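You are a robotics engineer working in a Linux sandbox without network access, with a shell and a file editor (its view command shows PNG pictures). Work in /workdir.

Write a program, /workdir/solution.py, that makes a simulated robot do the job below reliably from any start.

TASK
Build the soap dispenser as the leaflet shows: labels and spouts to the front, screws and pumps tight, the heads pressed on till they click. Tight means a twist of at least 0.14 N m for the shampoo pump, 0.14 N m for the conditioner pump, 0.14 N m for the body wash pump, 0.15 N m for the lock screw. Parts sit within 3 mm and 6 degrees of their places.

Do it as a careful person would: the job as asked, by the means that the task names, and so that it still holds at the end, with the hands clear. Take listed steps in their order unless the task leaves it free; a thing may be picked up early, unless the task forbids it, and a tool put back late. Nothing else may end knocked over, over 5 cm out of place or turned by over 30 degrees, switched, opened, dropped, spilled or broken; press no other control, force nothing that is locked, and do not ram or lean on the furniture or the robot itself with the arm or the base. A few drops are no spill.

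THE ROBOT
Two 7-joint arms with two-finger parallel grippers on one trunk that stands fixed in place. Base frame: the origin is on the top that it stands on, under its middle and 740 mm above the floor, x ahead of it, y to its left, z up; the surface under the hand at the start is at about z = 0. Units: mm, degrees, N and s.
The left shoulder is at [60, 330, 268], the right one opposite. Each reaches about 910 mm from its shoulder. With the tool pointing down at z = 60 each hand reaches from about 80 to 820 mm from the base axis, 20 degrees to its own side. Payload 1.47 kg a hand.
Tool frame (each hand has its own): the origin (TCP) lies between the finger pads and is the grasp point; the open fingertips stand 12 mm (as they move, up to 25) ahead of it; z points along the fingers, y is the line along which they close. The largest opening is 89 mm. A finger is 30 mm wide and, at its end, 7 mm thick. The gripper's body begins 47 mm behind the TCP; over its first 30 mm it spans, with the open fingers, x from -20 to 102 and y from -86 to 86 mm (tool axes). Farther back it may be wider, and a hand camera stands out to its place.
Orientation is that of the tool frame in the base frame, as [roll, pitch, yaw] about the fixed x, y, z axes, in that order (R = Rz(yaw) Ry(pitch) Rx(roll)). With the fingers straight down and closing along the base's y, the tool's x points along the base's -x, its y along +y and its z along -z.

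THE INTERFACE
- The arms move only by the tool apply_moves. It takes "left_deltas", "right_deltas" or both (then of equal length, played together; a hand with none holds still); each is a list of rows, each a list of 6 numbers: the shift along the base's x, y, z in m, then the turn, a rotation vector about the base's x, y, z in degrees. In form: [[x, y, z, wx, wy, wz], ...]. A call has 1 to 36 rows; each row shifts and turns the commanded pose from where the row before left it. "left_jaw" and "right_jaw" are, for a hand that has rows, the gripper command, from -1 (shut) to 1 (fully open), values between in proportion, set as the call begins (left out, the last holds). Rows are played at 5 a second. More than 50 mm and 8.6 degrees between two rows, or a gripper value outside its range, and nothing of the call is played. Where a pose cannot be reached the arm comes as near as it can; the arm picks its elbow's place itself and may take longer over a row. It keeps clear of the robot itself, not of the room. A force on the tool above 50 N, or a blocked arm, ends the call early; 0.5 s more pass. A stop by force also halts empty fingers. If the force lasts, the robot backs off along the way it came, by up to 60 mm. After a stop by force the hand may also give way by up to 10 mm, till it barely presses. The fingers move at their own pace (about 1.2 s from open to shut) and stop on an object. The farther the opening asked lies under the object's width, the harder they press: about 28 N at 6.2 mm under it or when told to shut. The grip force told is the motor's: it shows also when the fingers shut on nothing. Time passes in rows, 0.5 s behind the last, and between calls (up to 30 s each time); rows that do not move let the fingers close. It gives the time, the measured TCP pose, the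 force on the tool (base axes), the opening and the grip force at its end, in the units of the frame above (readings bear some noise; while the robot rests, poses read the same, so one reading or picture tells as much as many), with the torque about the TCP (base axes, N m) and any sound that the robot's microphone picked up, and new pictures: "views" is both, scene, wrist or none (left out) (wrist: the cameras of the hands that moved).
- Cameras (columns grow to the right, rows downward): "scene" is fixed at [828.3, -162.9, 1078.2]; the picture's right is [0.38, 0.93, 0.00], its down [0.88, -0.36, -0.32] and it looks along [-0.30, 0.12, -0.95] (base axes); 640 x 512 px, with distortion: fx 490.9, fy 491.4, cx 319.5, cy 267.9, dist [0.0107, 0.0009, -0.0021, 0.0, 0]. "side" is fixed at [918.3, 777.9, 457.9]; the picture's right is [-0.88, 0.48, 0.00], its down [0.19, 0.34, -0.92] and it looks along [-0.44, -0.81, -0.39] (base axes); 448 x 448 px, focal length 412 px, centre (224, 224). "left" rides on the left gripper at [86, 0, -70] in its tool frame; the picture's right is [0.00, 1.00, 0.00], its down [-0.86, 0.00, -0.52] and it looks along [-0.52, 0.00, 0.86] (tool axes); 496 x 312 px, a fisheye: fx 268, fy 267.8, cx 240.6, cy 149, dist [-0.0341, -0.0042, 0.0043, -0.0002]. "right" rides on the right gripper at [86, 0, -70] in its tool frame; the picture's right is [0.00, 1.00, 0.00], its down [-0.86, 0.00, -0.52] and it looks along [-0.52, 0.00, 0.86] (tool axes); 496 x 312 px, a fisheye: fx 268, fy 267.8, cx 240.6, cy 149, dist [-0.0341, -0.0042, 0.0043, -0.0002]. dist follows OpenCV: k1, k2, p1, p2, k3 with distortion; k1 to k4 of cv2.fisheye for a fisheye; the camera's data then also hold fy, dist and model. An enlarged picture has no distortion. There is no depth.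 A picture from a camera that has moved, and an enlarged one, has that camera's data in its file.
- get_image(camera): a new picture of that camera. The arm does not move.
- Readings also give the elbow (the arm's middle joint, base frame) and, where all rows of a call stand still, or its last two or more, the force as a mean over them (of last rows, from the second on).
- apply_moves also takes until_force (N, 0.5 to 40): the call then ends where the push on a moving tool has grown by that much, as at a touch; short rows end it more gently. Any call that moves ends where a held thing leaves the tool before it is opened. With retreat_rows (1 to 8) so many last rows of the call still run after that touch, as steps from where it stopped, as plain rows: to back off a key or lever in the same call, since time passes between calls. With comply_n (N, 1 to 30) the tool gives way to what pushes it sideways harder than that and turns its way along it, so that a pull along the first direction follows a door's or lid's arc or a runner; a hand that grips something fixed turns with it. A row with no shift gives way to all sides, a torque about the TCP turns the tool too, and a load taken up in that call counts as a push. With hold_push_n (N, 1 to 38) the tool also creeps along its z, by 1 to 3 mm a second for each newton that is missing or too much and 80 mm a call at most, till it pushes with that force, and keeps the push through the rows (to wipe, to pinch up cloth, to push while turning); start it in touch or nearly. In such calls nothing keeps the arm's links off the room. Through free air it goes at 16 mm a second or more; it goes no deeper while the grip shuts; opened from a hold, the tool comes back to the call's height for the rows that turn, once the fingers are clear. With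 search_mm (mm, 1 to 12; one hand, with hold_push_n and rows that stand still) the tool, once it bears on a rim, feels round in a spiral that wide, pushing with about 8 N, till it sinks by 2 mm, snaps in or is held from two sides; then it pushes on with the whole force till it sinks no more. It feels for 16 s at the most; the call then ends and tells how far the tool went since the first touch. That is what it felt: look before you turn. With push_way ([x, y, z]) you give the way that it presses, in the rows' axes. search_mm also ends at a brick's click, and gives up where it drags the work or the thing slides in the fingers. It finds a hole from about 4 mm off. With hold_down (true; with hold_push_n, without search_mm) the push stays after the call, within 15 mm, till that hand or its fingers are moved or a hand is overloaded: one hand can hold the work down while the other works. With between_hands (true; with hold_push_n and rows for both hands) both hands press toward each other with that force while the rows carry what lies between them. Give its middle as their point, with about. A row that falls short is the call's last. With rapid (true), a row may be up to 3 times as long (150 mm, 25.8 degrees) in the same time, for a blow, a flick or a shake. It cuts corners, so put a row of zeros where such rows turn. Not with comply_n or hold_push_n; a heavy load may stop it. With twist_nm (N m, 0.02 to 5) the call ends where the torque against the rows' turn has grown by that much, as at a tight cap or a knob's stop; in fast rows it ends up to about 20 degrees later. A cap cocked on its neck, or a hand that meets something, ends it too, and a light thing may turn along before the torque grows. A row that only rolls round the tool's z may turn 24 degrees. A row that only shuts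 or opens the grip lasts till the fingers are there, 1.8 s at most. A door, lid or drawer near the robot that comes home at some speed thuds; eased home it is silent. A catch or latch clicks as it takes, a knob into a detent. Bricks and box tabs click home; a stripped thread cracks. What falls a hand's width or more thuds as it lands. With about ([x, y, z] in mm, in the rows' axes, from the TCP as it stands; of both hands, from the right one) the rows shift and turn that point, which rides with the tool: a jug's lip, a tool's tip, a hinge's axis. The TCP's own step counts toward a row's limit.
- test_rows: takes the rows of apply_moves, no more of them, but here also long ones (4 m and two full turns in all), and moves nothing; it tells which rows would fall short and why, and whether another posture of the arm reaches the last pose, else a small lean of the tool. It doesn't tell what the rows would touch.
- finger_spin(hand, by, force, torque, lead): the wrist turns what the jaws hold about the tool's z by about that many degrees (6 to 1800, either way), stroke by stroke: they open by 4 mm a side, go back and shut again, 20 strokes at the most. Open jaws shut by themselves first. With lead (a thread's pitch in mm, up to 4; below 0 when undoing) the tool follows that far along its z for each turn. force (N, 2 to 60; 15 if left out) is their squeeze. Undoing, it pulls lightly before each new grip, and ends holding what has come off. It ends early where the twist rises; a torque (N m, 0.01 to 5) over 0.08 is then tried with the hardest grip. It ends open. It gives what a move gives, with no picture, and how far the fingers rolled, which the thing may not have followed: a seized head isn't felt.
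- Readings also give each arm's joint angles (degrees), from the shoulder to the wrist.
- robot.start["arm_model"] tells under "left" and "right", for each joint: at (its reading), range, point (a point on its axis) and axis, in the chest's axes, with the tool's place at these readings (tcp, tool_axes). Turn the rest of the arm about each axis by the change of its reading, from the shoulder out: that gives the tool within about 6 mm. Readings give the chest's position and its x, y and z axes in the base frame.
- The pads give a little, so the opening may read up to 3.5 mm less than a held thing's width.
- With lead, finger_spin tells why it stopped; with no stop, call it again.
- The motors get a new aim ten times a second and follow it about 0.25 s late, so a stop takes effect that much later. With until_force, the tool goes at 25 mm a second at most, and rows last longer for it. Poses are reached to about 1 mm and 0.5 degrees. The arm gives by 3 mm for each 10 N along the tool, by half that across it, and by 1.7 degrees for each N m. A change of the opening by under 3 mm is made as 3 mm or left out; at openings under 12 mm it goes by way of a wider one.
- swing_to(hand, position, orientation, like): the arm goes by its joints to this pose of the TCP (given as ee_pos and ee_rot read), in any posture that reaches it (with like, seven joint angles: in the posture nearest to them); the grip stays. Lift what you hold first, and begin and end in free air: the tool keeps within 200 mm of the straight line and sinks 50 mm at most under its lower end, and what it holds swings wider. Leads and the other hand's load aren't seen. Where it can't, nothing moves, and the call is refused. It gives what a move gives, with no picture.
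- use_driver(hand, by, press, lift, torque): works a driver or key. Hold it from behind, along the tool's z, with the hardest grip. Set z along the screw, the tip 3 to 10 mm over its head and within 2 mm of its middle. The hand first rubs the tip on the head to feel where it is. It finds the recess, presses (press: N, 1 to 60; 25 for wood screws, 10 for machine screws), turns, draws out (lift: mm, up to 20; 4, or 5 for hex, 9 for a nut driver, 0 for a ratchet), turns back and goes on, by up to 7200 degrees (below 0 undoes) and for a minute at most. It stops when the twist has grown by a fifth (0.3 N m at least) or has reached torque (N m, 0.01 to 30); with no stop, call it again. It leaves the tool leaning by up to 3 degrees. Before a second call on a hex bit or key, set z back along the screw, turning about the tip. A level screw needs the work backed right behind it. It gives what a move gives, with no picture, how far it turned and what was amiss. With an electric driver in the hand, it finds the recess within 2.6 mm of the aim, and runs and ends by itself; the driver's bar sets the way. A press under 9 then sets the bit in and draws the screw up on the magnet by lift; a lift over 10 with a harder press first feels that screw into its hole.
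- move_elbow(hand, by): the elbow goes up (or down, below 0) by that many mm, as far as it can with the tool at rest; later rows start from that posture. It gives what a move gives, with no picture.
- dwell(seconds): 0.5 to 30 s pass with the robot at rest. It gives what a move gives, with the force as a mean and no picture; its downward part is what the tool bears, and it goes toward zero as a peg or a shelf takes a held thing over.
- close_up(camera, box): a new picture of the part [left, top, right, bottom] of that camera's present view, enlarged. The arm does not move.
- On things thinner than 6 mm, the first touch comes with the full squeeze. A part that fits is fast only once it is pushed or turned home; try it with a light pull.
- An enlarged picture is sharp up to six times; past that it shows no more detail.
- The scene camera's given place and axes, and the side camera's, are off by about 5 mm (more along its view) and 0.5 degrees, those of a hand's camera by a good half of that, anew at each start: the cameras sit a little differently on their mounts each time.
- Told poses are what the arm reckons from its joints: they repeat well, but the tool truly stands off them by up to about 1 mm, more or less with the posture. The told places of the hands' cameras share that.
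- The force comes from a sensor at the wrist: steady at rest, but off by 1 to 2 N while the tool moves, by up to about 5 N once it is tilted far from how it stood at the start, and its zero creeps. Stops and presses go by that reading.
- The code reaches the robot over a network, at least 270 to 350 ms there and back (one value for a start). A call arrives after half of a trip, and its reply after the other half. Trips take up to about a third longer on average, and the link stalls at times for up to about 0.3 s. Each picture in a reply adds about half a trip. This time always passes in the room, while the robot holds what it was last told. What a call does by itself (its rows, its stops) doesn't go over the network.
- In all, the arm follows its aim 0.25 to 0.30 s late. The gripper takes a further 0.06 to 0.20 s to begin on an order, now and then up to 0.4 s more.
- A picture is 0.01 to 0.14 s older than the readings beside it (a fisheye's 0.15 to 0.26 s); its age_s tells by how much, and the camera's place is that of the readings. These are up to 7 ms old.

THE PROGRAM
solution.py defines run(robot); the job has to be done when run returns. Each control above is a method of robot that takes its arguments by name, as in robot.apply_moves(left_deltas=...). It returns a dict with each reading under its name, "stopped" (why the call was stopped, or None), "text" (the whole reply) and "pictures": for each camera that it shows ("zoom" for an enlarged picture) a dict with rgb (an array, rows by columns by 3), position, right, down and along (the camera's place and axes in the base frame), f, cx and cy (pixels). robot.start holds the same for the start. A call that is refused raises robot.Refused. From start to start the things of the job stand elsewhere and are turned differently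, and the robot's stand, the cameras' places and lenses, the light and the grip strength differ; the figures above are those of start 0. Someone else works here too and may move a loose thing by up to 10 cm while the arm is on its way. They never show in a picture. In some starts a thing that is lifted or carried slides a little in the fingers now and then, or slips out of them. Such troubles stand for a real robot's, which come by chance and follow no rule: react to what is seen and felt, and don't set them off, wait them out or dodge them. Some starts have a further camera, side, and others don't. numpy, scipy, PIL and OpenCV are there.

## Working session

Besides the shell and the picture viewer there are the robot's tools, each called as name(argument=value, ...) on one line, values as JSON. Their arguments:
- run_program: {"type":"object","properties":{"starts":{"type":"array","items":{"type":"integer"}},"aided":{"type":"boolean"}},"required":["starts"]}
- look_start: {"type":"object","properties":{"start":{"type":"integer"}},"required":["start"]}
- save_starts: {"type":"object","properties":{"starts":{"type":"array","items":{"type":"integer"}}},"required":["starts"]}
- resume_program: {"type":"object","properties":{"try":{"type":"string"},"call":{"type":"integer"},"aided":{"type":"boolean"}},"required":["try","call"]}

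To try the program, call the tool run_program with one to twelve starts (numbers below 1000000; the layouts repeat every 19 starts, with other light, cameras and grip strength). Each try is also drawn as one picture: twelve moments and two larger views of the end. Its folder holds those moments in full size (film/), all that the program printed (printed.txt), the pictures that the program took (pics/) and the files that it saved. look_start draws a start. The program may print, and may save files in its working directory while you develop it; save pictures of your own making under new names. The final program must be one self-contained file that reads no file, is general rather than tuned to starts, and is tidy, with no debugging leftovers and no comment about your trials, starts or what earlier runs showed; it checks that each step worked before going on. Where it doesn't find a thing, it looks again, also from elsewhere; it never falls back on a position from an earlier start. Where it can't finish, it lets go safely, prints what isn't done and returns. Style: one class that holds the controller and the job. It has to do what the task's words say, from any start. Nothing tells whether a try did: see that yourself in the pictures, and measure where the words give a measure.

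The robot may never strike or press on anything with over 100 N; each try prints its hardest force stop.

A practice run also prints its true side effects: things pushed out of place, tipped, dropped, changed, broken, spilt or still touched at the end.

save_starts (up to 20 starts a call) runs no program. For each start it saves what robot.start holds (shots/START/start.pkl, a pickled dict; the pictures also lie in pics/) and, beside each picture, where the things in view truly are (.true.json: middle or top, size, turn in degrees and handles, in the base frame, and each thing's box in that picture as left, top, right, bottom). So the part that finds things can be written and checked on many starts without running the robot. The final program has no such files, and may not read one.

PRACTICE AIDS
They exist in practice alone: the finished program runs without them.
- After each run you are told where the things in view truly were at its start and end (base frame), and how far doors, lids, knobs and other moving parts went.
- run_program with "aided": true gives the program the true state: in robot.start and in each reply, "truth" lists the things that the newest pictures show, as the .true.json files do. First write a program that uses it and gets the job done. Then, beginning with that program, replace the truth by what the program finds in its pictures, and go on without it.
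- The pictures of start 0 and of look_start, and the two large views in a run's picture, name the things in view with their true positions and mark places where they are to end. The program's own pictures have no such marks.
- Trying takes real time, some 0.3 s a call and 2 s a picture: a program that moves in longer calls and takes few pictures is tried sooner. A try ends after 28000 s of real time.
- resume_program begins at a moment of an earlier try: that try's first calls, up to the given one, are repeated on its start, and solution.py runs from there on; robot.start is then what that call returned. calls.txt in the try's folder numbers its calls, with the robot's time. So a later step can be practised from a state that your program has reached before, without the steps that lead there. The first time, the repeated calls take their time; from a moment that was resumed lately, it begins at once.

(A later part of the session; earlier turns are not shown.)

```bash
cd /workdir && ls && wc -l src/*.py dev/*.py && cat build.sh
```

```text
__pycache__
build.sh
dev
lg.sh
lq.sh
mont.py
old_src
pics
pv.py
runs
shots
solution.py
src
start0
tab.py
    79 src/a_geom.py
   371 src/b_vision.py
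   175 src/c_parts.py
   114 src/d_search.py
   721 src/e_robot.py
    16 dev/b1.py
    20 dev/b2.py
    27 dev/b3.py
    28 dev/b4.py
    31 dev/b5.py
    35 dev/b6.py
    12 dev/b7.py
    15 dev/b8.py
     9 dev/c1.py
     9 dev/c2.py
    26 dev/col.py
    18 dev/e1.py
    21 dev/e2.py
     8 dev/e3.py
    18 dev/e4.py
     9 dev/fitlib.py
    69 dev/harness.py
    16 dev/m1.py
    33 dev/m2.py
    37 dev/m3.py
    29 dev/m4.py
    18 dev/meas.py
    18 dev/reach.py
    19 dev/s1.py
    12 dev/s2.py
    28 dev/s3.py
     5 dev/s4.py
    24 dev/scenes.py
    12 dev/t1.py
    18 dev/t2.py
    60 dev/t3.py
    10 dev/truth.py
    44 dev/vis.py
    81 dev/xlib.py
  2295 total
#!/bin/bash
# ./build.sh            final program;  ./build.sh dev/tN.py   with harness and test script
cd /workdir
if [ -z "$1" ]; then cat src/*.py > solution.py; else cat src/*.py dev/harness.py "$1" > solution.py; fi
python3 -m py_compile solution.py && (python3 -m pyflakes solution.py 2>/dev/null | grep -v "imported but\|redefinition" | head; true)
```

```bash
cd /workdir && cat src/a_geom.py src/b_vision.py
```

```text
"""Builds the soap dispenser of the leaflet with two arms.

Every part is a small solid model whose edges are fitted to pictures. The scene camera tells
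roughly where things are; the hand cameras, calibrated on the stand, measure each part before it
is gripped, again in the fingers, and the place where it goes. Lengths are mm, angles degrees.
"""
import math
from collections import namedtuple
from functools import lru_cache, partial

import cv2
import numpy as np
from scipy.fft import fft2, ifft2
from scipy.optimize import least_squares
from scipy.spatial.transform import Rotation


# ---------------------------------------------------------------- poses (4 x 4 matrices)

def shift(x=0.0, y=0.0, z=0.0):
    pose = np.eye(4)
    pose[:3, 3] = x, y, z
    return pose


def turn(x=0.0, y=0.0, z=0.0):
    pose = np.eye(4)
    pose[:3, :3] = Rotation.from_rotvec([x, y, z], degrees=True).as_matrix()
    return pose


def flat(x, y, z, yaw):
    return shift(x, y, z) @ turn(z=yaw)


def nudge(step):
    """The pose for six numbers: a shift and a rotation vector."""
    return shift(*step[:3]) @ turn(*step[3:])


def inv(pose):
    return np.linalg.inv(pose)


def apply(pose, points):
    return np.asarray(points, float) @ pose[:3, :3].T + pose[:3, 3]


def heading(vector):
    return math.degrees(math.atan2(vector[1], vector[0]))


def yaw_of(pose):
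    return heading(pose[:, 0])


def lean_of(pose):
    return math.degrees(math.acos(np.clip(pose[2, 2], -1, 1)))


def wrap(angle, period=360.0):
    return (angle + period / 2) % period - period / 2


def apart(a, b):
    """The distance of two poses, seen from above."""
    return float(np.linalg.norm(a[:2, 3] - b[:2, 3]))


def differ(a, b, distance, angle):
    error = inv(a) @ b
    return (np.linalg.norm(error[:3, 3]) > distance
            or Rotation.from_matrix(error[:3, :3]).magnitude() > math.radians(angle))


def downward(yaw, pitch=0.0):
    """The tool pointing down with its camera toward yaw; pitch swings the fingers that way."""
    return turn(z=yaw) @ turn(x=180) @ turn(y=pitch)


# ---------------------------------------------------------------- solid models

# An upright prism with a rounded rectangle as its outline. Its kind is "body", "hole" or
# "mark" (an outline on a top).
Solid = namedtuple("Solid", "width depth radius low high x y kind", defaults=(0.0, 0.0, "body"))


def rod(diameter, low, high, x=0.0, y=0.0, kind="body"):
    return Solid(diameter, diameter, diameter / 2, low, high, x, y, kind)


@lru_cache(maxsize=None)
def outline(solid, step):
    """Points round a solid's outline, about step apart, and their outward normals."""
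    points, normals = [], []
    half = np.array([solid.width, solid.depth]) / 2 - solid.radius
    corners = half * np.array([[1, 1], [-1, 1], [-1, -1], [1, -1]])
    for k in range(4):
        count = max(1, round(solid.radius * math.pi / 2 / step))
        angles = (k + (np.arange(count) + 0.5) / count) * math.pi / 2
        arc = np.stack([np.cos(angles), np.sin(angles)], 1)
        points.append(corners[k] + solid.radius * arc)
        normals.append(arc)
        side = corners[(k + 1) % 4] - corners[k]
        count = round(np.linalg.norm(side) / step)
        points.append(corners[k] + np.outer((np.arange(count) + 0.5) / max(count, 1), side))
        facing = np.array([math.cos((k + 1) * math.pi / 2), math.sin((k + 1) * math.pi / 2)])
        points[-1] = points[-1] + solid.radius * facing
        normals.append(np.tile(facing, (count, 1)))
    return np.vstack(points) + [solid.x, solid.y], np.vstack(normals)


@lru_cache(maxsize=None)
def surface(model):
    """Points all over a model."""
    points = []
    for solid in model:
        if solid.kind == "body":
            rim, middle = outline(solid, 4.0)[0], np.array([solid.x, solid.y])
            rings = [(rim, z) for z in np.linspace(solid.low, solid.high, math.ceil((solid.high - solid.low) / 12) + 1)]
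            rings += [(middle + share * (rim[::2] - middle), z) for share in (0.3, 0.65) for z in (solid.low, solid.high)]
            points += [np.column_stack([ring, np.full(len(ring), z)]) for ring, z in rings]
    return np.vstack(points)


def extent(solid, directions):
    """How far a solid's outline extends along each of these level directions."""
    half = np.array([solid.width, solid.depth]) / 2 - solid.radius
    return np.abs(directions) @ half + solid.radius + directions @ [solid.x, solid.y]


def widened(solid, by):
    return solid._replace(width=solid.width + 2 * by, depth=solid.depth + 2 * by, radius=max(solid.radius + by, 0.1))


def grown(model, by):
    return tuple(widened(solid, by)._replace(low=solid.low - by, high=solid.high + by) for solid in model)


MAP = (1800, 3200)  # cells of half a mm, from the base forward and to both sides


def cells(points):
    return np.round(2 * points[:, :2] + [0, MAP[1] / 2]).astype(np.int32)


def relief(things, margin):
    """A map of how high the things (models and poses) reach, each widened by a margin."""
    blocks = []
    for model, pose in things:
        for solid in model:
            solid = widened(solid, margin if solid.kind == "body" else -margin)
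            if solid.kind != "mark" and min(solid.width, solid.depth) > 1:
                rim = outline(solid, 2.0)[0]
                points = apply(pose, np.vstack([np.insert(rim, 2, z, 1) for z in (solid.low, solid.high)]))
                low, high = points[:, 2].min(), points[:, 2].max()
                blocks.append((high, high if solid.kind == "body" else low, cv2.convexHull(cells(points)[:, ::-1])))
    heights = np.zeros(MAP, np.float32)
    for _, level, hull in sorted(blocks, key=lambda block: block[0]):
        cv2.fillConvexPoly(heights, hull, level)
    return heights


def ground(heights, points):
    """The heights of a relief under points."""
    return heights[tuple(np.clip(cells(points), 0, np.array(MAP) - 1).T)]


def headroom(heights, points):
    return points[:, 2] - ground(heights, points)


COMPASS = np.array([[math.cos(k * math.pi / 8), math.sin(k * math.pi / 8)] for k in range(16)])
FACES = np.vstack([np.column_stack([COMPASS, np.zeros(16)]), [[0, 0, 1], [0, 0, -1]]])


def hidden(model, points, eye):
    """Which points the model's solids hide from the eye (all in the model's frame)."""
    start, rate = points @ FACES.T, (eye - points) @ FACES.T
    rate = np.where(np.abs(rate) < 1e-9, 1e-9, rate)

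    def passage(solid, growth):
        cross = (np.append(extent(solid, COMPASS), [solid.high, -solid.low]) + growth - start) / rate
        return np.where(rate < 0, cross, 0).max(1, initial=0), np.where(rate > 0, cross, 1).min(1, initial=1)

    holes = [passage(solid, 0.25) for solid in model if solid.kind == "hole"]
    result = np.zeros(len(points), bool)
    for solid in model:
        if solid.kind == "body":
            enter, leave = passage(solid, -0.35)
            result |= np.all([enter < leave, *((first > enter) | (last < leave) for first, last in holes)], 0)
    return result


def contour(model, eye, step):
    """Points on the model's edges, their tangents, and whether the eye sees them."""
    points, tangents = [], []
    for solid in model:
        rim, normals = outline(solid, step)
        for z in {solid.high, solid.low}:
            points.append(np.column_stack([rim, np.full(len(rim), z)]))
            tangents.append(np.column_stack([-normals[:, 1], normals[:, 0], np.zeros(len(rim))]))
        if solid.kind == "body" and solid.high - solid.low > 5:
            angles = np.radians(np.arange(0.5, 360))
            round_ = np.stack([np.cos(angles), np.sin(angles)], 1)
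            facing = round_ @ eye[:2] - extent(solid, round_) > 0
            half = np.array([solid.width, solid.depth]) / 2 - solid.radius
            count = round((solid.high - solid.low) / step)
            heights = solid.low + (np.arange(count) + 0.5) / max(count, 1) * (solid.high - solid.low)
            for normal in round_[facing != np.roll(facing, 1)]:
                foot = np.sign(normal) * half + solid.radius * normal + [solid.x, solid.y]
                points.append(np.column_stack([np.tile(foot, (count, 1)), heights]))
                tangents.append(np.tile([0.0, 0.0, 1.0], (count, 1)))
    points = np.vstack(points)
    return points, np.vstack(tangents), ~hidden(model, points, eye)


# ---------------------------------------------------------------- pictures

def camera_pose(picture):
    pose = np.eye(4)
    pose[:3] = np.column_stack([picture[k] for k in ("right", "down", "along", "position")])
    pose[:3, :3] = Rotation.from_matrix(pose[:3, :3]).as_matrix()
    return pose


def make_view(picture, mount, screens=()):
    """A picture with its camera's pose, corrected by mount. Screens: (model, pose) in its way."""
    told = camera_pose(picture)
    image = cv2.GaussianBlur(picture["rgb"].astype(np.float32), (0, 0), 0.9)
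    noise = float(np.quantile(np.sqrt((np.diff(image, axis=1) ** 2).mean(2)), 0.4))
    return dict(picture, told=told, pose=told @ mount, image=image, noise=noise, screens=list(screens), fields={})


def shrunk(picture, factor):
    """An enlarged picture with fewer pixels, and so with less noise."""
    if factor >= 1:
        return picture
    rgb = cv2.resize(picture["rgb"].astype(np.float32), None, fx=factor, fy=factor, interpolation=cv2.INTER_AREA)
    return dict(picture, rgb=rgb, f=picture["f"] * factor, fy=picture.get("fy", picture["f"]) * factor,
                **{key: (picture[key] + 0.5) * factor - 0.5 for key in ("cx", "cy")})


def project(view, points, pose=None):
    local = apply(inv(view["pose"] if pose is None else pose), points)
    x, y, z = local[..., 0], local[..., 1], local[..., 2]
    if view.get("model") == "fisheye":
        radius = np.hypot(x, y) + 1e-9
        angle = np.arctan2(radius, z)
        scale = angle * np.polyval(np.append(view["dist"][::-1], 1), angle ** 2) / radius
        x, y = x * scale, y * scale
    else:
        x, y = x / np.maximum(z, 1e-3), y / np.maximum(z, 1e-3)
        if view.get("model") == "radial":
            k1, k2, p1, p2, k3 = view["dist"]
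            r2 = x * x + y * y
            gain = 1 + r2 * (k1 + r2 * (k2 + r2 * k3))
            x, y = (x * gain + 2 * p1 * x * y + p2 * (r2 + 2 * x * x),
                    y * gain + 2 * p2 * x * y + p1 * (r2 + 2 * y * y))
    return np.stack([view["cx"] + view["f"] * x, view["cy"] + view.get("fy", view["f"]) * y], -1)


def sample(image, pixels):
    pixels = np.asarray(pixels, np.float32)
    grid = pixels.reshape(len(pixels), -1, 2)
    values = cv2.remap(image, grid, None, cv2.INTER_LINEAR, borderMode=cv2.BORDER_REPLICATE)
    return values.reshape(pixels.shape[:-1] + image.shape[2:])


def in_sight(view, points, others=()):
    pixels = project(view, points)
    seen = ((pixels > 3) & (pixels < np.array(view["image"].shape[1::-1]) - 4)).all(-1)
    for model, pose in view["screens"] + list(others):
        back = inv(pose)
        seen[seen] = ~hidden(model, apply(back, points[seen]), apply(back, view["pose"][:3, 3]))
    return seen


def grain(view, point):
    """The size of a pixel at a point, in mm."""
    return 0.1 / max(np.linalg.norm(np.diff(project(view, [point, point + 0.1 * view["pose"][:3, 0]]), axis=0)), 1e-3)


def visible_edges(view, model, pose, step, others=()):
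    """The model's edge points that a view shows, with their pixels and normals in the picture."""
    points, tangents, seen = contour(model, apply(inv(pose), view["pose"][:3, 3]), step)
    seen[seen] = in_sight(view, apply(pose, points[seen]), others)
    points, tangents = points[seen], tangents[seen]
    pixels = project(view, apply(pose, points))
    along = project(view, apply(pose, points + 0.1 * tangents)) - pixels
    along /= np.linalg.norm(along, axis=1, keepdims=True) + 1e-9
    return points, pixels, along[:, ::-1] * [1, -1]


def edge_field(image, blur):
    """Thin edges as a blurred field of doubled normal angles: about 1 long on a clear edge."""
    light = np.log(image + 14.0)
    gx, gy = (cv2.Sobel(light, cv2.CV_32F, dx, 1 - dx, scale=0.125) for dx in (1, 0))
    xx, yy, xy = (gx * gx).mean(2), (gy * gy).mean(2), (gx * gy).mean(2)
    power = xx + yy
    angle = 0.5 * np.arctan2(2 * xy, xx - yy)
    rows, columns = np.indices(power.shape, np.float32)
    ridge = np.ones(power.shape, bool)
    for way in (1, -1):
        ridge &= power >= cv2.remap(power, columns + way * np.cos(angle), rows + way * np.sin(angle), cv2.INTER_LINEAR)
    field = np.dstack([xx - yy, 2 * xy]) * (ridge / (power + 0.02 ** 2))[..., None]
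    field = cv2.GaussianBlur(field.astype(np.float32), (0, 0), blur) * (2.5 * blur)
    return field / np.maximum(np.linalg.norm(field, axis=2, keepdims=True), 1)


def doubled(normals):
    return np.stack([normals[..., 0] ** 2 - normals[..., 1] ** 2, 2 * normals[..., 0] * normals[..., 1]], -1)


def nearest_edges(view, pixels, normals, window):
    """For each pixel the offset along its normal to the best edge within window, and its trust."""
    offsets = np.arange(-math.ceil(window) - 2, math.ceil(window) + 2.1, 0.5)
    line = pixels[:, None] + offsets[None, :, None] * normals[:, None]
    sideways = normals[:, None, ::-1] * [1.2, -1.2]
    profile = sum(sample(view["image"], line + k * sideways) for k in (-1, 0, 1)) / 3
    slope = np.sqrt(((profile[:, 2:] - profile[:, :-2]) ** 2).mean(2))
    faint = 0.02 * (profile[:, 2:-2].mean(2) + 14.0) + view["noise"]
    peak = (slope[:, 1:-1] >= slope[:, 2:]) & (slope[:, 1:-1] > slope[:, :-2])
    trust = peak * slope[:, 1:-1] ** 2 / (slope[:, 1:-1] ** 2 + faint ** 2)
    best = np.argmax(trust * np.exp(-(offsets[2:-2] / window) ** 2), axis=1)
    index = np.arange(len(best))
    before, at, after = (slope[index, best + k] for k in range(3))
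    found = offsets[2:-2][best] + 0.25 * np.clip((after - before) / (2 * at - before - after + 1e-6), -1, 1)
    return found, trust[index, best] * (np.abs(found) <= window)


def stepped(pose, pivot, step):
    """A pose after a step (a shift and a rotation vector) in the pivot's frame."""
    return pivot @ nudge(step) @ inv(pivot) @ pose


def motion(view, points, pose, pivot):
    """How the pixels of model points move with six small steps of the model."""
    base = project(view, apply(pose, points))
    after = [project(view, apply(stepped(pose, pivot, step), points)) for step in 0.01 * np.eye(6)]
    return (np.stack(after, -1) - base[..., None]) / 0.01


def spacing(model):
    """A step between edge points that suits the model's size."""
    size = max(max(s.width, s.depth, s.high - s.low) for s in model)
    return float(np.clip(size / 50, 0.6, 2.5))


def edge_terms(view, model, pose, pivot, window, others):
    """Linear equations (rows, offsets, weights) that draw a model onto the edges of one view."""
    points, pixels, normals = visible_edges(view, model, pose, spacing(model), others)
    if len(points) < 5:
        return np.zeros((0, 6)), np.zeros(0), np.zeros(0)
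    size = grain(view, apply(pose, points.mean(0)))
    window = max(window / size, 1.5)
    offsets, trust = nearest_edges(view, pixels, normals, window)
    rows = np.einsum("ni,nij->nj", normals, motion(view, points, pose, pivot))
    return rows, offsets, trust / (1 + (offsets / (0.4 * window)) ** 2)


def agreement(views, model, pose, others=(), window=0.45):
    """The share of the model's visible edges that the views bear out."""
    trusts = [np.zeros(5)]
    for view in views:
        points, pixels, normals = visible_edges(view, model, pose, spacing(model), others)
        if len(points):
            near = max(window / grain(view, apply(pose, points.mean(0))), 1.0)
            trusts.append(nearest_edges(view, pixels, normals, near)[1])
    return float(np.concatenate(trusts).mean())


def refine(views, model, pose, pivot, slack, others=(), windows=(1.5, 1.0, 0.7, 0.5, 0.4, 0.4)):
    """Draws a pose onto the nearest edges. Slack: how free each of its six steps is, 0 for fixed."""
    slack = np.asarray(slack, float)
    total = np.zeros(6)
    for window in windows:
        terms = [edge_terms(view, model, pose, pivot, window, others) for view in views]
        rows, offsets, weights = (np.concatenate(part) for part in zip(*terms))
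        rows = rows * slack
        normal = rows.T @ (rows * 0.2 * weights[:, None]) + np.eye(6)
        step = np.linalg.solve(normal, rows.T @ (0.2 * weights * offsets) - total)
        total += step
        pose = stepped(pose, pivot, step * slack)
    return pose


def scan(views, model, pose, pivot, spans, step, others):
    """Tries a lattice of small steps (spans: six half widths) from a pose; gives the best three."""
    lever = np.abs(apply(inv(pivot) @ pose, surface(model))).max()
    pitches = np.array([step] * 3 + [math.degrees(1.5 * step / lever)] * 3)
    axes = [pitch * np.arange(-count, count + 1) for pitch, count in zip(pitches, np.floor(spans / pitches + 0.3))]
    lattice = np.stack(np.meshgrid(*axes, indexing="ij"), -1).reshape(-1, 6).astype(np.float32)
    scores = np.zeros(len(lattice))
    for view in views:
        points, pixels, normals = visible_edges(view, model, pose, spacing(model), others)
        if len(points) < 5:
            continue
        every = slice(None, None, 1 + len(points) // 250)
        blur = round(max(0.6 * step / grain(view, apply(pose, points.mean(0))), 1.0), 1)
        if blur not in view["fields"]:
            view["fields"][blur] = edge_field(view["image"], blur)
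        moves = motion(view, points[every], pose, pivot).astype(np.float32)
        for first in range(0, len(lattice), 4000):
            tried = pixels[every] + np.tensordot(lattice[first:first + 4000], moves, (1, 2))
            values = sample(view["fields"][blur], tried) * doubled(normals[every])
            scores[first:first + 4000] += np.maximum(values.sum(2), 0).sum(1) * every.step
    poses = []
    while len(poses) < 3 and scores.max() >= 0:
        best = lattice[np.argmax(scores)]
        poses.append(stepped(pose, pivot, best))
        scores[(np.abs(lattice - best) <= 2.5 * pitches).all(1)] = -1
    return poses


def fit(views, model, pose, spans, others=(), step=1.0, pivot=None):
    """The pose near this one that suits the views best, and their agreement with it.

    The spans bound the six steps, which are taken about the pivot or else in a level frame.
    """
    pivot = flat(*pose[:3, 3], yaw_of(pose)) if pivot is None else pivot
    poses = [refine(views, model, start, pivot, spans, others, (1.2 * step, 0.8 * step, 0.6, 0.4, 0.4))
             for start in scan(views, model, pose, pivot, spans, step, others)]
    return best_of((each, agreement(views, model, each, others)) for each in poses)


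def best_of(fits):
    return max(fits, key=lambda each: each[1])


def calibrate(sightings):
    """Finds a camera's mount, and the level poses of things that stand on the table.

    A sighting is a model and a list of views, each with the model's pose as that view shows it.
    """
    marks = [(index, view, visible_edges(view, model, pose, 8.0)[0], pose)
             for index, (model, seen) in enumerate(sightings) for view, pose in seen]

    def unpack(values):
        return nudge(values[:6]), [flat(x, y, 0, yaw) for x, y, yaw in values[6:].reshape(-1, 3)]

    def errors(values):
        mount, poses = unpack(values)
        offsets = [(project(view, apply(poses[index], points), view["told"] @ mount)
                    - project(view, apply(pose, points))).ravel() / math.sqrt(len(points))
                   for index, view, points, pose in marks]
        return np.concatenate([*offsets, values[:6] * [0.03, 0.03, 0.02, 0.3, 0.3, 0.3]])

    starts = [(*seen[0][1][:2, 3], yaw_of(seen[0][1])) for _, seen in sightings]
    return unpack(least_squares(errors, np.append(np.zeros(6), starts)).x)
```

```bash
cd /workdir && cat src/c_parts.py src/d_search.py
```

```text
# ---------------------------------------------------------------- the parts

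TRAY_FLOOR = 4.0
PLATE, POST_TOP, PAN_FLOOR, NECK_TOP, STEM_TOP = 10.0, 115.0, 4.0, 126.0, 139.0
POCKET_Y, POCKET_PITCH, POST_X, PAN_Y = 20.0, 62.0, 104.0, -34.0
COLOURS = ("orange", "green", "blue")  # from left to right, as on the leaflet
CHROMAS = {"orange": (0.39, -0.48), "green": (-0.37, -0.31), "blue": (-0.40, 0.45), "yellow": (0.22, -1.07)}

# Models stand on z = 0 with their front toward -y; a head's spout points along x.
STAND = (Solid(229.3, 118.9, 1, 0, PLATE, 0, 0.5),
         Solid(179.9, 53.8, 1.5, PLATE, 19.8, 0, POCKET_Y),
         *(Solid(47.3, 47.3, 0.1, PLATE, 19.9, k * POCKET_PITCH, POCKET_Y, "hole") for k in (-1, 0, 1)),
         Solid(177.3, 47.2, 1.5, PLATE, 13, 0, PAN_Y), Solid(171.1, 41.1, 0.1, PLATE, 13, 0, PAN_Y, "hole"),
         *(rod(13.9, PLATE, POST_TOP, k * POST_X, POCKET_Y) for k in (-1, 1)),
         *(rod(6, POST_TOP, POST_TOP, k * POST_X, POCKET_Y, "mark") for k in (-1, 1)))
PAN = (Solid(169.8, 39.8, 2, 0, 14), Solid(164.2, 34.3, 0.1, PAN_FLOOR, 14, 0, 0, "hole"))
GRID = (Solid(161.8, 32, 1.5, 0, 3), Solid(24, 7.7, 1.5, 3, 23),
        *(Solid(4.5, 21.9, 0.1, 3, 3, side * (21.9 + 10.5 * k), 0, "mark") for side in (-1, 1) for k in range(6)))
FLASK = (Solid(45.8, 45.8, 4.9, 0.7, 104.7), rod(24.8, 104.7, NECK_TOP), rod(17.4, NECK_TOP, NECK_TOP, kind="mark"))
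YOKE = (Solid(227.4, 39.7, 8.2, 0, 6), *(rod(27, 0, 6, k * POCKET_PITCH, 0, "hole") for k in (-1, 0, 1)),
        *(rod(7.3, 0, 6, k * POST_X, 0, "hole") for k in (-1, 1)))
SCREW = (rod(5.9, 0.3, 18), rod(9.8, 18, 23.5))
PUMP = (rod(4.2, 0, 82), rod(13, 92, 105), rod(32.8, 105.4, 121.2), rod(30, 123, 123, kind="mark"),
        rod(7.3, 123, 137.5), rod(5, STEM_TOP, STEM_TOP, kind="mark"))
HEAD = (rod(22, 0, 16), rod(19, 17.8, 17.8, kind="mark"), Solid(36, 7.9, 1.5, 12.5, 16, 28, 0))
KEY = (rod(5.6, 0, 94), Solid(55.5, 17.5, 4, 94.3, 110.3))
RIM = (Solid(280, 270, 10, 0, 11.5), Solid(270, 260, 5, TRAY_FLOOR, 11.5, 0, 0, "hole"))
FLASK_TRAY = (*RIM, *(Solid(8, 78, 0.5, TRAY_FLOOR, 14, k * 85) for k in (-1, 1)))
PUMP_TRAY = (*RIM, Solid(171, 38, 1, 111, 116, 0, 105), *(Solid(9, 38, 1, TRAY_FLOOR, 111, k * 81, 105) for k in (-1, 1)),
             Solid(71.8, 22, 2, TRAY_FLOOR, 16, 20, -108), *(rod(6.6, 16, 16, x, -108, "mark") for x in (-2, 42)),
             Solid(31.7, 31.7, 2, TRAY_FLOOR, 44, 90, -108))

LYING = shift(-11.9, 0, 2.4) @ turn(y=82)  # a screw on its side, its middle over the origin and its head toward x

# Floor: the height at which a part waits. Level: the height of the outline that a search looks
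# for. Period: the turn that leaves that outline the same.
Part = namedtuple("Part", "model floor level period colour", defaults=(None,))
PARTS = {"stand": Part(STAND, 0, 14, 360),
         "pump tray": Part(PUMP_TRAY, 0, 11.5, 180), "flask tray": Part(FLASK_TRAY, 0, 11.5, 180),
         "yoke": Part(YOKE, 14, 6, 180), "grid": Part(GRID, TRAY_FLOOR, 3, 180), "pan": Part(PAN, TRAY_FLOOR, 14, 180),
         "key": Part(KEY, TRAY_FLOOR, 110, 180, "yellow"),
         **{f"{colour} flask": Part(FLASK, TRAY_FLOOR, 104, 90, colour) for colour in COLOURS},
         **{f"{colour} pump": Part(PUMP, 11, 122, 0, colour) for colour in COLOURS},
         **{f"{colour} head": Part(HEAD, TRAY_FLOOR, 17, 360, colour) for colour in COLOURS}}
TRAYS = ("pump tray", "flask tray")
FIXTURES = ("stand", *TRAYS)
SCREWS = ("first screw", "second screw")
TABLE = ((250, 760), (-600, 600))

# The fingers close on this width, with the middle of their ends at this point, turned by one of
# the yaws and leaning by up to pitch. Period: the turn that does not matter to the part's seat.
# Depth: how far the part goes into its seat.
Handling = namedtuple("Handling", "width point yaws pitch period depth")
HANDLING = {"pan": Handling(2.8, (0, -18.6, 11.5), (0, 180), 10, 180, 3.5),
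            "grid": Handling(8, (0, 0, 16.5), (0, 180), 10, 180, 10),
            "flask": Handling(46, (0, 0, 69), (0, 180), 12, 360, 10),
            "yoke": Handling(40, (0, 0, 6.2), (0, 180), 0, 180, 21),
            "screw": Handling(9.8, (0, 0, 24.5), (0,), 24, 30, 11.5),
            "key": Handling(17.5, (0, 0, 100), (0, 180), 24, 180, 40),
            "pump": Handling(33, (0, 0, 115), (0,), 12, 30, 109),
            "head": Handling(22, (0, 0, 8.5), (0, -15, 15, 180, 165, 195), 10, 360, 10)}


def kind_of(name):
    return name.split()[-1]


def model_of(name):
    return SCREW if name in SCREWS else PARTS[name].model


def turned(pose, period):
    """A pose at all the turns about its upright axis that are a period apart."""
    return [pose @ turn(z=spin) for spin in range(0, 360, period if lean_of(pose) < 45 else 360)]


# ---------------------------------------------------------------- the arms

SIDES = {"left": 1, "right": -1}
CAMERA = shift(86.2, 0, -70.35) @ turn(y=-31.15) @ turn(z=90)  # a hand camera in the tool's frame
LONGEST = 640.0  # from a shoulder to its wrist
CORNER = 10.5    # from the middle of a finger's end to the centre of a rounded corner

Hold = namedtuple("Hold", "pose width cost")  # the tool in a part's frame


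def fingertip(gap):
    """How far the fingertips stand ahead of the TCP at an opening."""
    return math.sqrt(55 ** 2 - ((gap - 17) / 2) ** 2) - 29.5


@lru_cache(maxsize=None)
def gripper(gap):
    """The hand in the tool's frame: fingers, links, body, the box on its back and, last, the camera."""
    tip = fingertip(gap)
    fingers = (Solid(width, depth, 0.1, tip - back, tip - front, 0, side * (gap + depth) / 2) for side in (-1, 1)
               for width, depth, front, back in ((24, 7, 0, 3), (31, 7, 3, 9), (31, 13.5, 9, 45),
                                                 (26, 30, 45, 58), (18, 46, 58, 85)))
    return (*fingers, Solid(52, 104, 12, -80, -47), Solid(76, 104, 12, -150, -80), Solid(24, 40, 0.1, -118, -80, -45),
            Solid(50, 12, 0.1, -130, -88, 60), Solid(34, 28, 0.1, -98, -66, 95))


def opening_for(width):
    return max(round(width + 10), 14)


def grasp(point, yaw, pitch, width, offset=0.0):
    """The tool's pose with the fingers' ends, or a place this offset from their middle, at a point."""
    return shift(*point) @ downward(yaw, pitch) @ shift(-offset, 0, 5 - fingertip(width))


@lru_cache(maxsize=None)
def holds(kind):
    """The ways to hold a kind of part."""
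    width, point, yaws, steepest = HANDLING[kind][:4]
    pitches = np.linspace(-steepest, steepest, 2 * math.ceil(steepest / 12) + 1)
    result = [Hold(grasp(point, yaw, pitch, width, offset), width, abs(wrap(yaw, 180)) / 30 + abs(offset) / 30)
              for yaw in yaws for pitch in pitches for offset in ((0, -7, 7) if kind == "head" else (0,))]
    if kind == "screw":
        head = (8.7, 0, 5.6)
        lying = [(head, 180, pitch, width, -CORNER, 0) for pitch in (45, 52)]
        for offset in (0, -CORNER, CORNER):
            lying += [(head, yaw, 0, width, offset, 0) for yaw in (0, 180)]
            lying += [((0, 0, 5.6), yaw, 0, 24, offset, 1) for yaw in (-90, 90)]
        lying += [((8.9, 0, 12.7), yaw, 20 * way, 5.7, -CORNER * way, 4) for yaw in (-90, 90) for way in (-1, 1)]
        result += [Hold(inv(LYING) @ grasp(*grip), grip[3], cost) for *grip, cost in lying]
    return result


def shoulder(hand):
    return np.array([60.0, 330.0 * SIDES[hand], 268.0])


def wrist(hand, pose):
    """Three points along the wrist behind the tool; the last is where the forearm ends."""
    points = apply(pose, [[0, 0, -190], [0, 0, -275], [0, 0, -247]])
    arm = points[2] - shoulder(hand)
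    across = arm - (arm @ pose[:3, 2]) * pose[:3, 2]
    points[2] -= 76 * across / np.linalg.norm(across)
    return points


def bearing(hand, pose):
    return heading(pose[:3, 3] - shoulder(hand))


def tool_yaw(pose):
    return heading(pose[:, 1]) + 90


def wrist_turn(hand, pose):
    """How far the tool is turned from the middle of the wrist's range."""
    return wrap(tool_yaw(pose) - bearing(hand, pose))


def strain(hand, pose, gap, rise, reliefs):
    """How awkward it is to come down on a pose from this rise; infinite if the arm cannot.

    The reliefs hold the things round about with a tight, a wide and a broad margin.
    """
    lean, wound = 180 - lean_of(pose), abs(wrist_turn(hand, pose))
    if lean > 55 or wound > 160 - 0.8 * lean:
        return np.inf
    joints = wrist(hand, pose)
    stretch = max(np.linalg.norm(joints[2] + [0, 0, up] - shoulder(hand)) for up in (0, rise))
    if stretch > LONGEST or headroom(reliefs[2], joints).min() < 55:
        return np.inf
    local = surface(gripper(gap))
    points = apply(pose, local)
    tight, wide = headroom(reliefs[0], points), headroom(reliefs[1], points)
    if tight.min() < 0.2 or wide[local[:, 2] < -30].min() < 4:
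        return np.inf
    return (wound / 115) ** 4 + (lean / 25) ** 2 + (max(stretch - 580, 0) / 50) ** 2 + 0.02 * (wide < 0).sum()


# ---------------------------------------------------------------- searching

def chroma(image):
    """Red and blue against green, whatever the brightness."""
    light = np.log(np.asarray(image, np.float32) + 6.0)
    return light[..., [0, 2]] - light[..., [1]]


def likeness(image, colour, tint):
    """How much pixels have a colour, from 0 to 1. Tint: the chroma of the bare table."""
    wanted = np.array(CHROMAS[colour], np.float32)
    size = np.linalg.norm(wanted)
    seen = chroma(image) - np.float32(tint)
    along, across = seen @ wanted / size ** 2, seen @ (wanted[::-1] * np.float32([1, -1])) / size ** 2
    return np.clip(2.5 * along - 0.5, 0, 1) * np.exp(-(across / (0.45 * np.maximum(along, 0.4))) ** 2)


def overhead(views, level, area, cell):
    """The views laid flat on a level, rows along x; also each cell's place and whether it is seen."""
    xs, ys = (np.arange(low, high, cell) for low, high in area)
    places = np.stack(np.meshgrid(xs, ys, [level], indexing="ij"), -1)[:, :, 0]
    image, margin = np.zeros(places.shape, np.float32), np.zeros(places.shape[:2])
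    for view in views:
        pixels = project(view, places)
        inside = np.minimum(pixels, np.array(view["image"].shape[1::-1]) - 1 - pixels).min(-1)
        better = inside > margin
        image[better], margin[better] = sample(view["image"], pixels)[better], inside[better]
    return image, places, margin > 2


def search(views, part, area, tint, cell=1.6, keep=7):
    """The likeliest poses of a part that stands somewhere in the area."""
    image, places, seen = overhead(views, part.floor + part.level, area, cell)
    shape = [cv2.getOptimalDFTSize(size) for size in seen.shape]
    spectrum = fft2(edge_field(image, 1.2) @ np.complex64([1, 1j]) * seen, shape)
    points, tangents, shown = contour(part.model, np.array([0, 0, 1e4]), cell)
    near = shown & (np.abs(points[:, 2] - part.level) < 6) & (tangents[:, 2] == 0)
    points, tangents = points[near], tangents[near]
    count = max(1, round(math.radians(part.period) * np.abs(points[:, :2]).max() / cell / 2.5))
    best, yaws = np.zeros(seen.shape), np.zeros(seen.shape)
    for yaw in np.arange(count) * part.period / count:
        cells = np.round(apply(turn(z=yaw), points)[:, :2] / cell).astype(int) % shape
        stencil = np.zeros(shape, np.complex64)
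        np.add.at(stencil, tuple(cells.T), (apply(turn(z=yaw), tangents) @ [1, -1j, 0]) ** 2 / len(points))
        score = ifft2(spectrum * fft2(stencil).conj()).real[:len(seen), :seen.shape[1]]
        yaws[score > best] = yaw
        best = np.maximum(best, score)
    if part.colour:
        best *= cv2.GaussianBlur(likeness(image, part.colour, tint), (0, 0), 6 / cell) + 0.2
    poses = []
    for _ in range(keep):
        index = np.unravel_index(np.argmax(best), best.shape)
        poses.append(flat(*places[index][:2], part.floor, yaws[index]))
        best[np.linalg.norm(places - places[index], axis=2) < 8] = 0
    return poses


def dark_spots(views, area, others, tint):
    """The places of small dark things in the open, the clearest first."""
    image, places, seen = overhead(views, 17, area, 1.0)
    light = np.log(image.mean(2) + 10)
    dark = cv2.morphologyEx(light, cv2.MORPH_BLACKHAT, cv2.getStructuringElement(cv2.MORPH_ELLIPSE, (17, 17)))
    grey = np.exp(-((chroma(image) - np.float32(tint)) ** 2).sum(2) / 0.4 ** 2)
    dark = cv2.GaussianBlur(dark * grey, (0, 0), 3.0) * seen
    peaks = (dark == cv2.dilate(dark, np.ones((19, 19)))) & (dark > 0.1)
    spots = places[peaks][np.argsort(-dark[peaks])]
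    spots = spots[ground(relief(others, 18), spots) < 100]
    return spots[np.any([in_sight(view, spots, others) for view in views], 0)]


def blackness(views, pose, others):
    """How much of a screw at this pose shows darker than what lies round it."""
    axis = apply(pose, [[0, 0, z] for z in range(2, 24, 2)])
    shares = [np.zeros(1)]
    for view in views:
        points = axis[in_sight(view, axis, others)]
        if len(points):
            shares.append(sample(view["image"], project(view, points)).mean(1) < 0.5 * np.median(view["image"]))
    return float(np.concatenate(shares).mean())


def colour_share(views, part, pose, tint):
    """How much of a part's faces shows its colour."""
    shares = [np.zeros(1)]
    for view in views:
        eye = apply(inv(pose), view["pose"][:3, 3])
        solid = max(part.model, key=lambda s: s.width * s.depth * (s.high - s.low))
        rim, normals = outline(solid, 3.0)
        rings = [np.column_stack([rim - 2.5 * normals, np.full(len(rim), solid.high)]),
                 np.column_stack([rim, np.full(len(rim), solid.high - 5)])]
        points = np.vstack(rings)
        points = apply(pose, points[~hidden(part.model, points, eye)])
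        points = points[in_sight(view, points)]
        if len(points):
            shares.append(likeness(sample(view["image"], project(view, points)), part.colour, tint))
    return float(np.concatenate(shares).mean())


def shows_label(view, pose):
    """Whether the front of a flask at this pose is paler in its middle than near its ends."""
    middle, ends = (np.median(sample(view["image"], project(view, apply(pose, points))).mean(1))
                    for points in ([[x, -23, z] for x in range(-12, 13, 4) for z in heights]
                                   for heights in (range(34, 80, 4), (12, 16, 93, 97))))
    return middle > 1.3 * ends


def table_tint(views, stand):
    """The chroma of the table round the stand."""
    rim, normals = outline(STAND[0], 6.0)
    points = apply(stand, np.column_stack([rim + 14 * normals, np.zeros(len(rim))]))
    return np.median(np.vstack([chroma(sample(view["image"], project(view, points)))[in_sight(view, points)]
                                for view in views]), axis=0)
```

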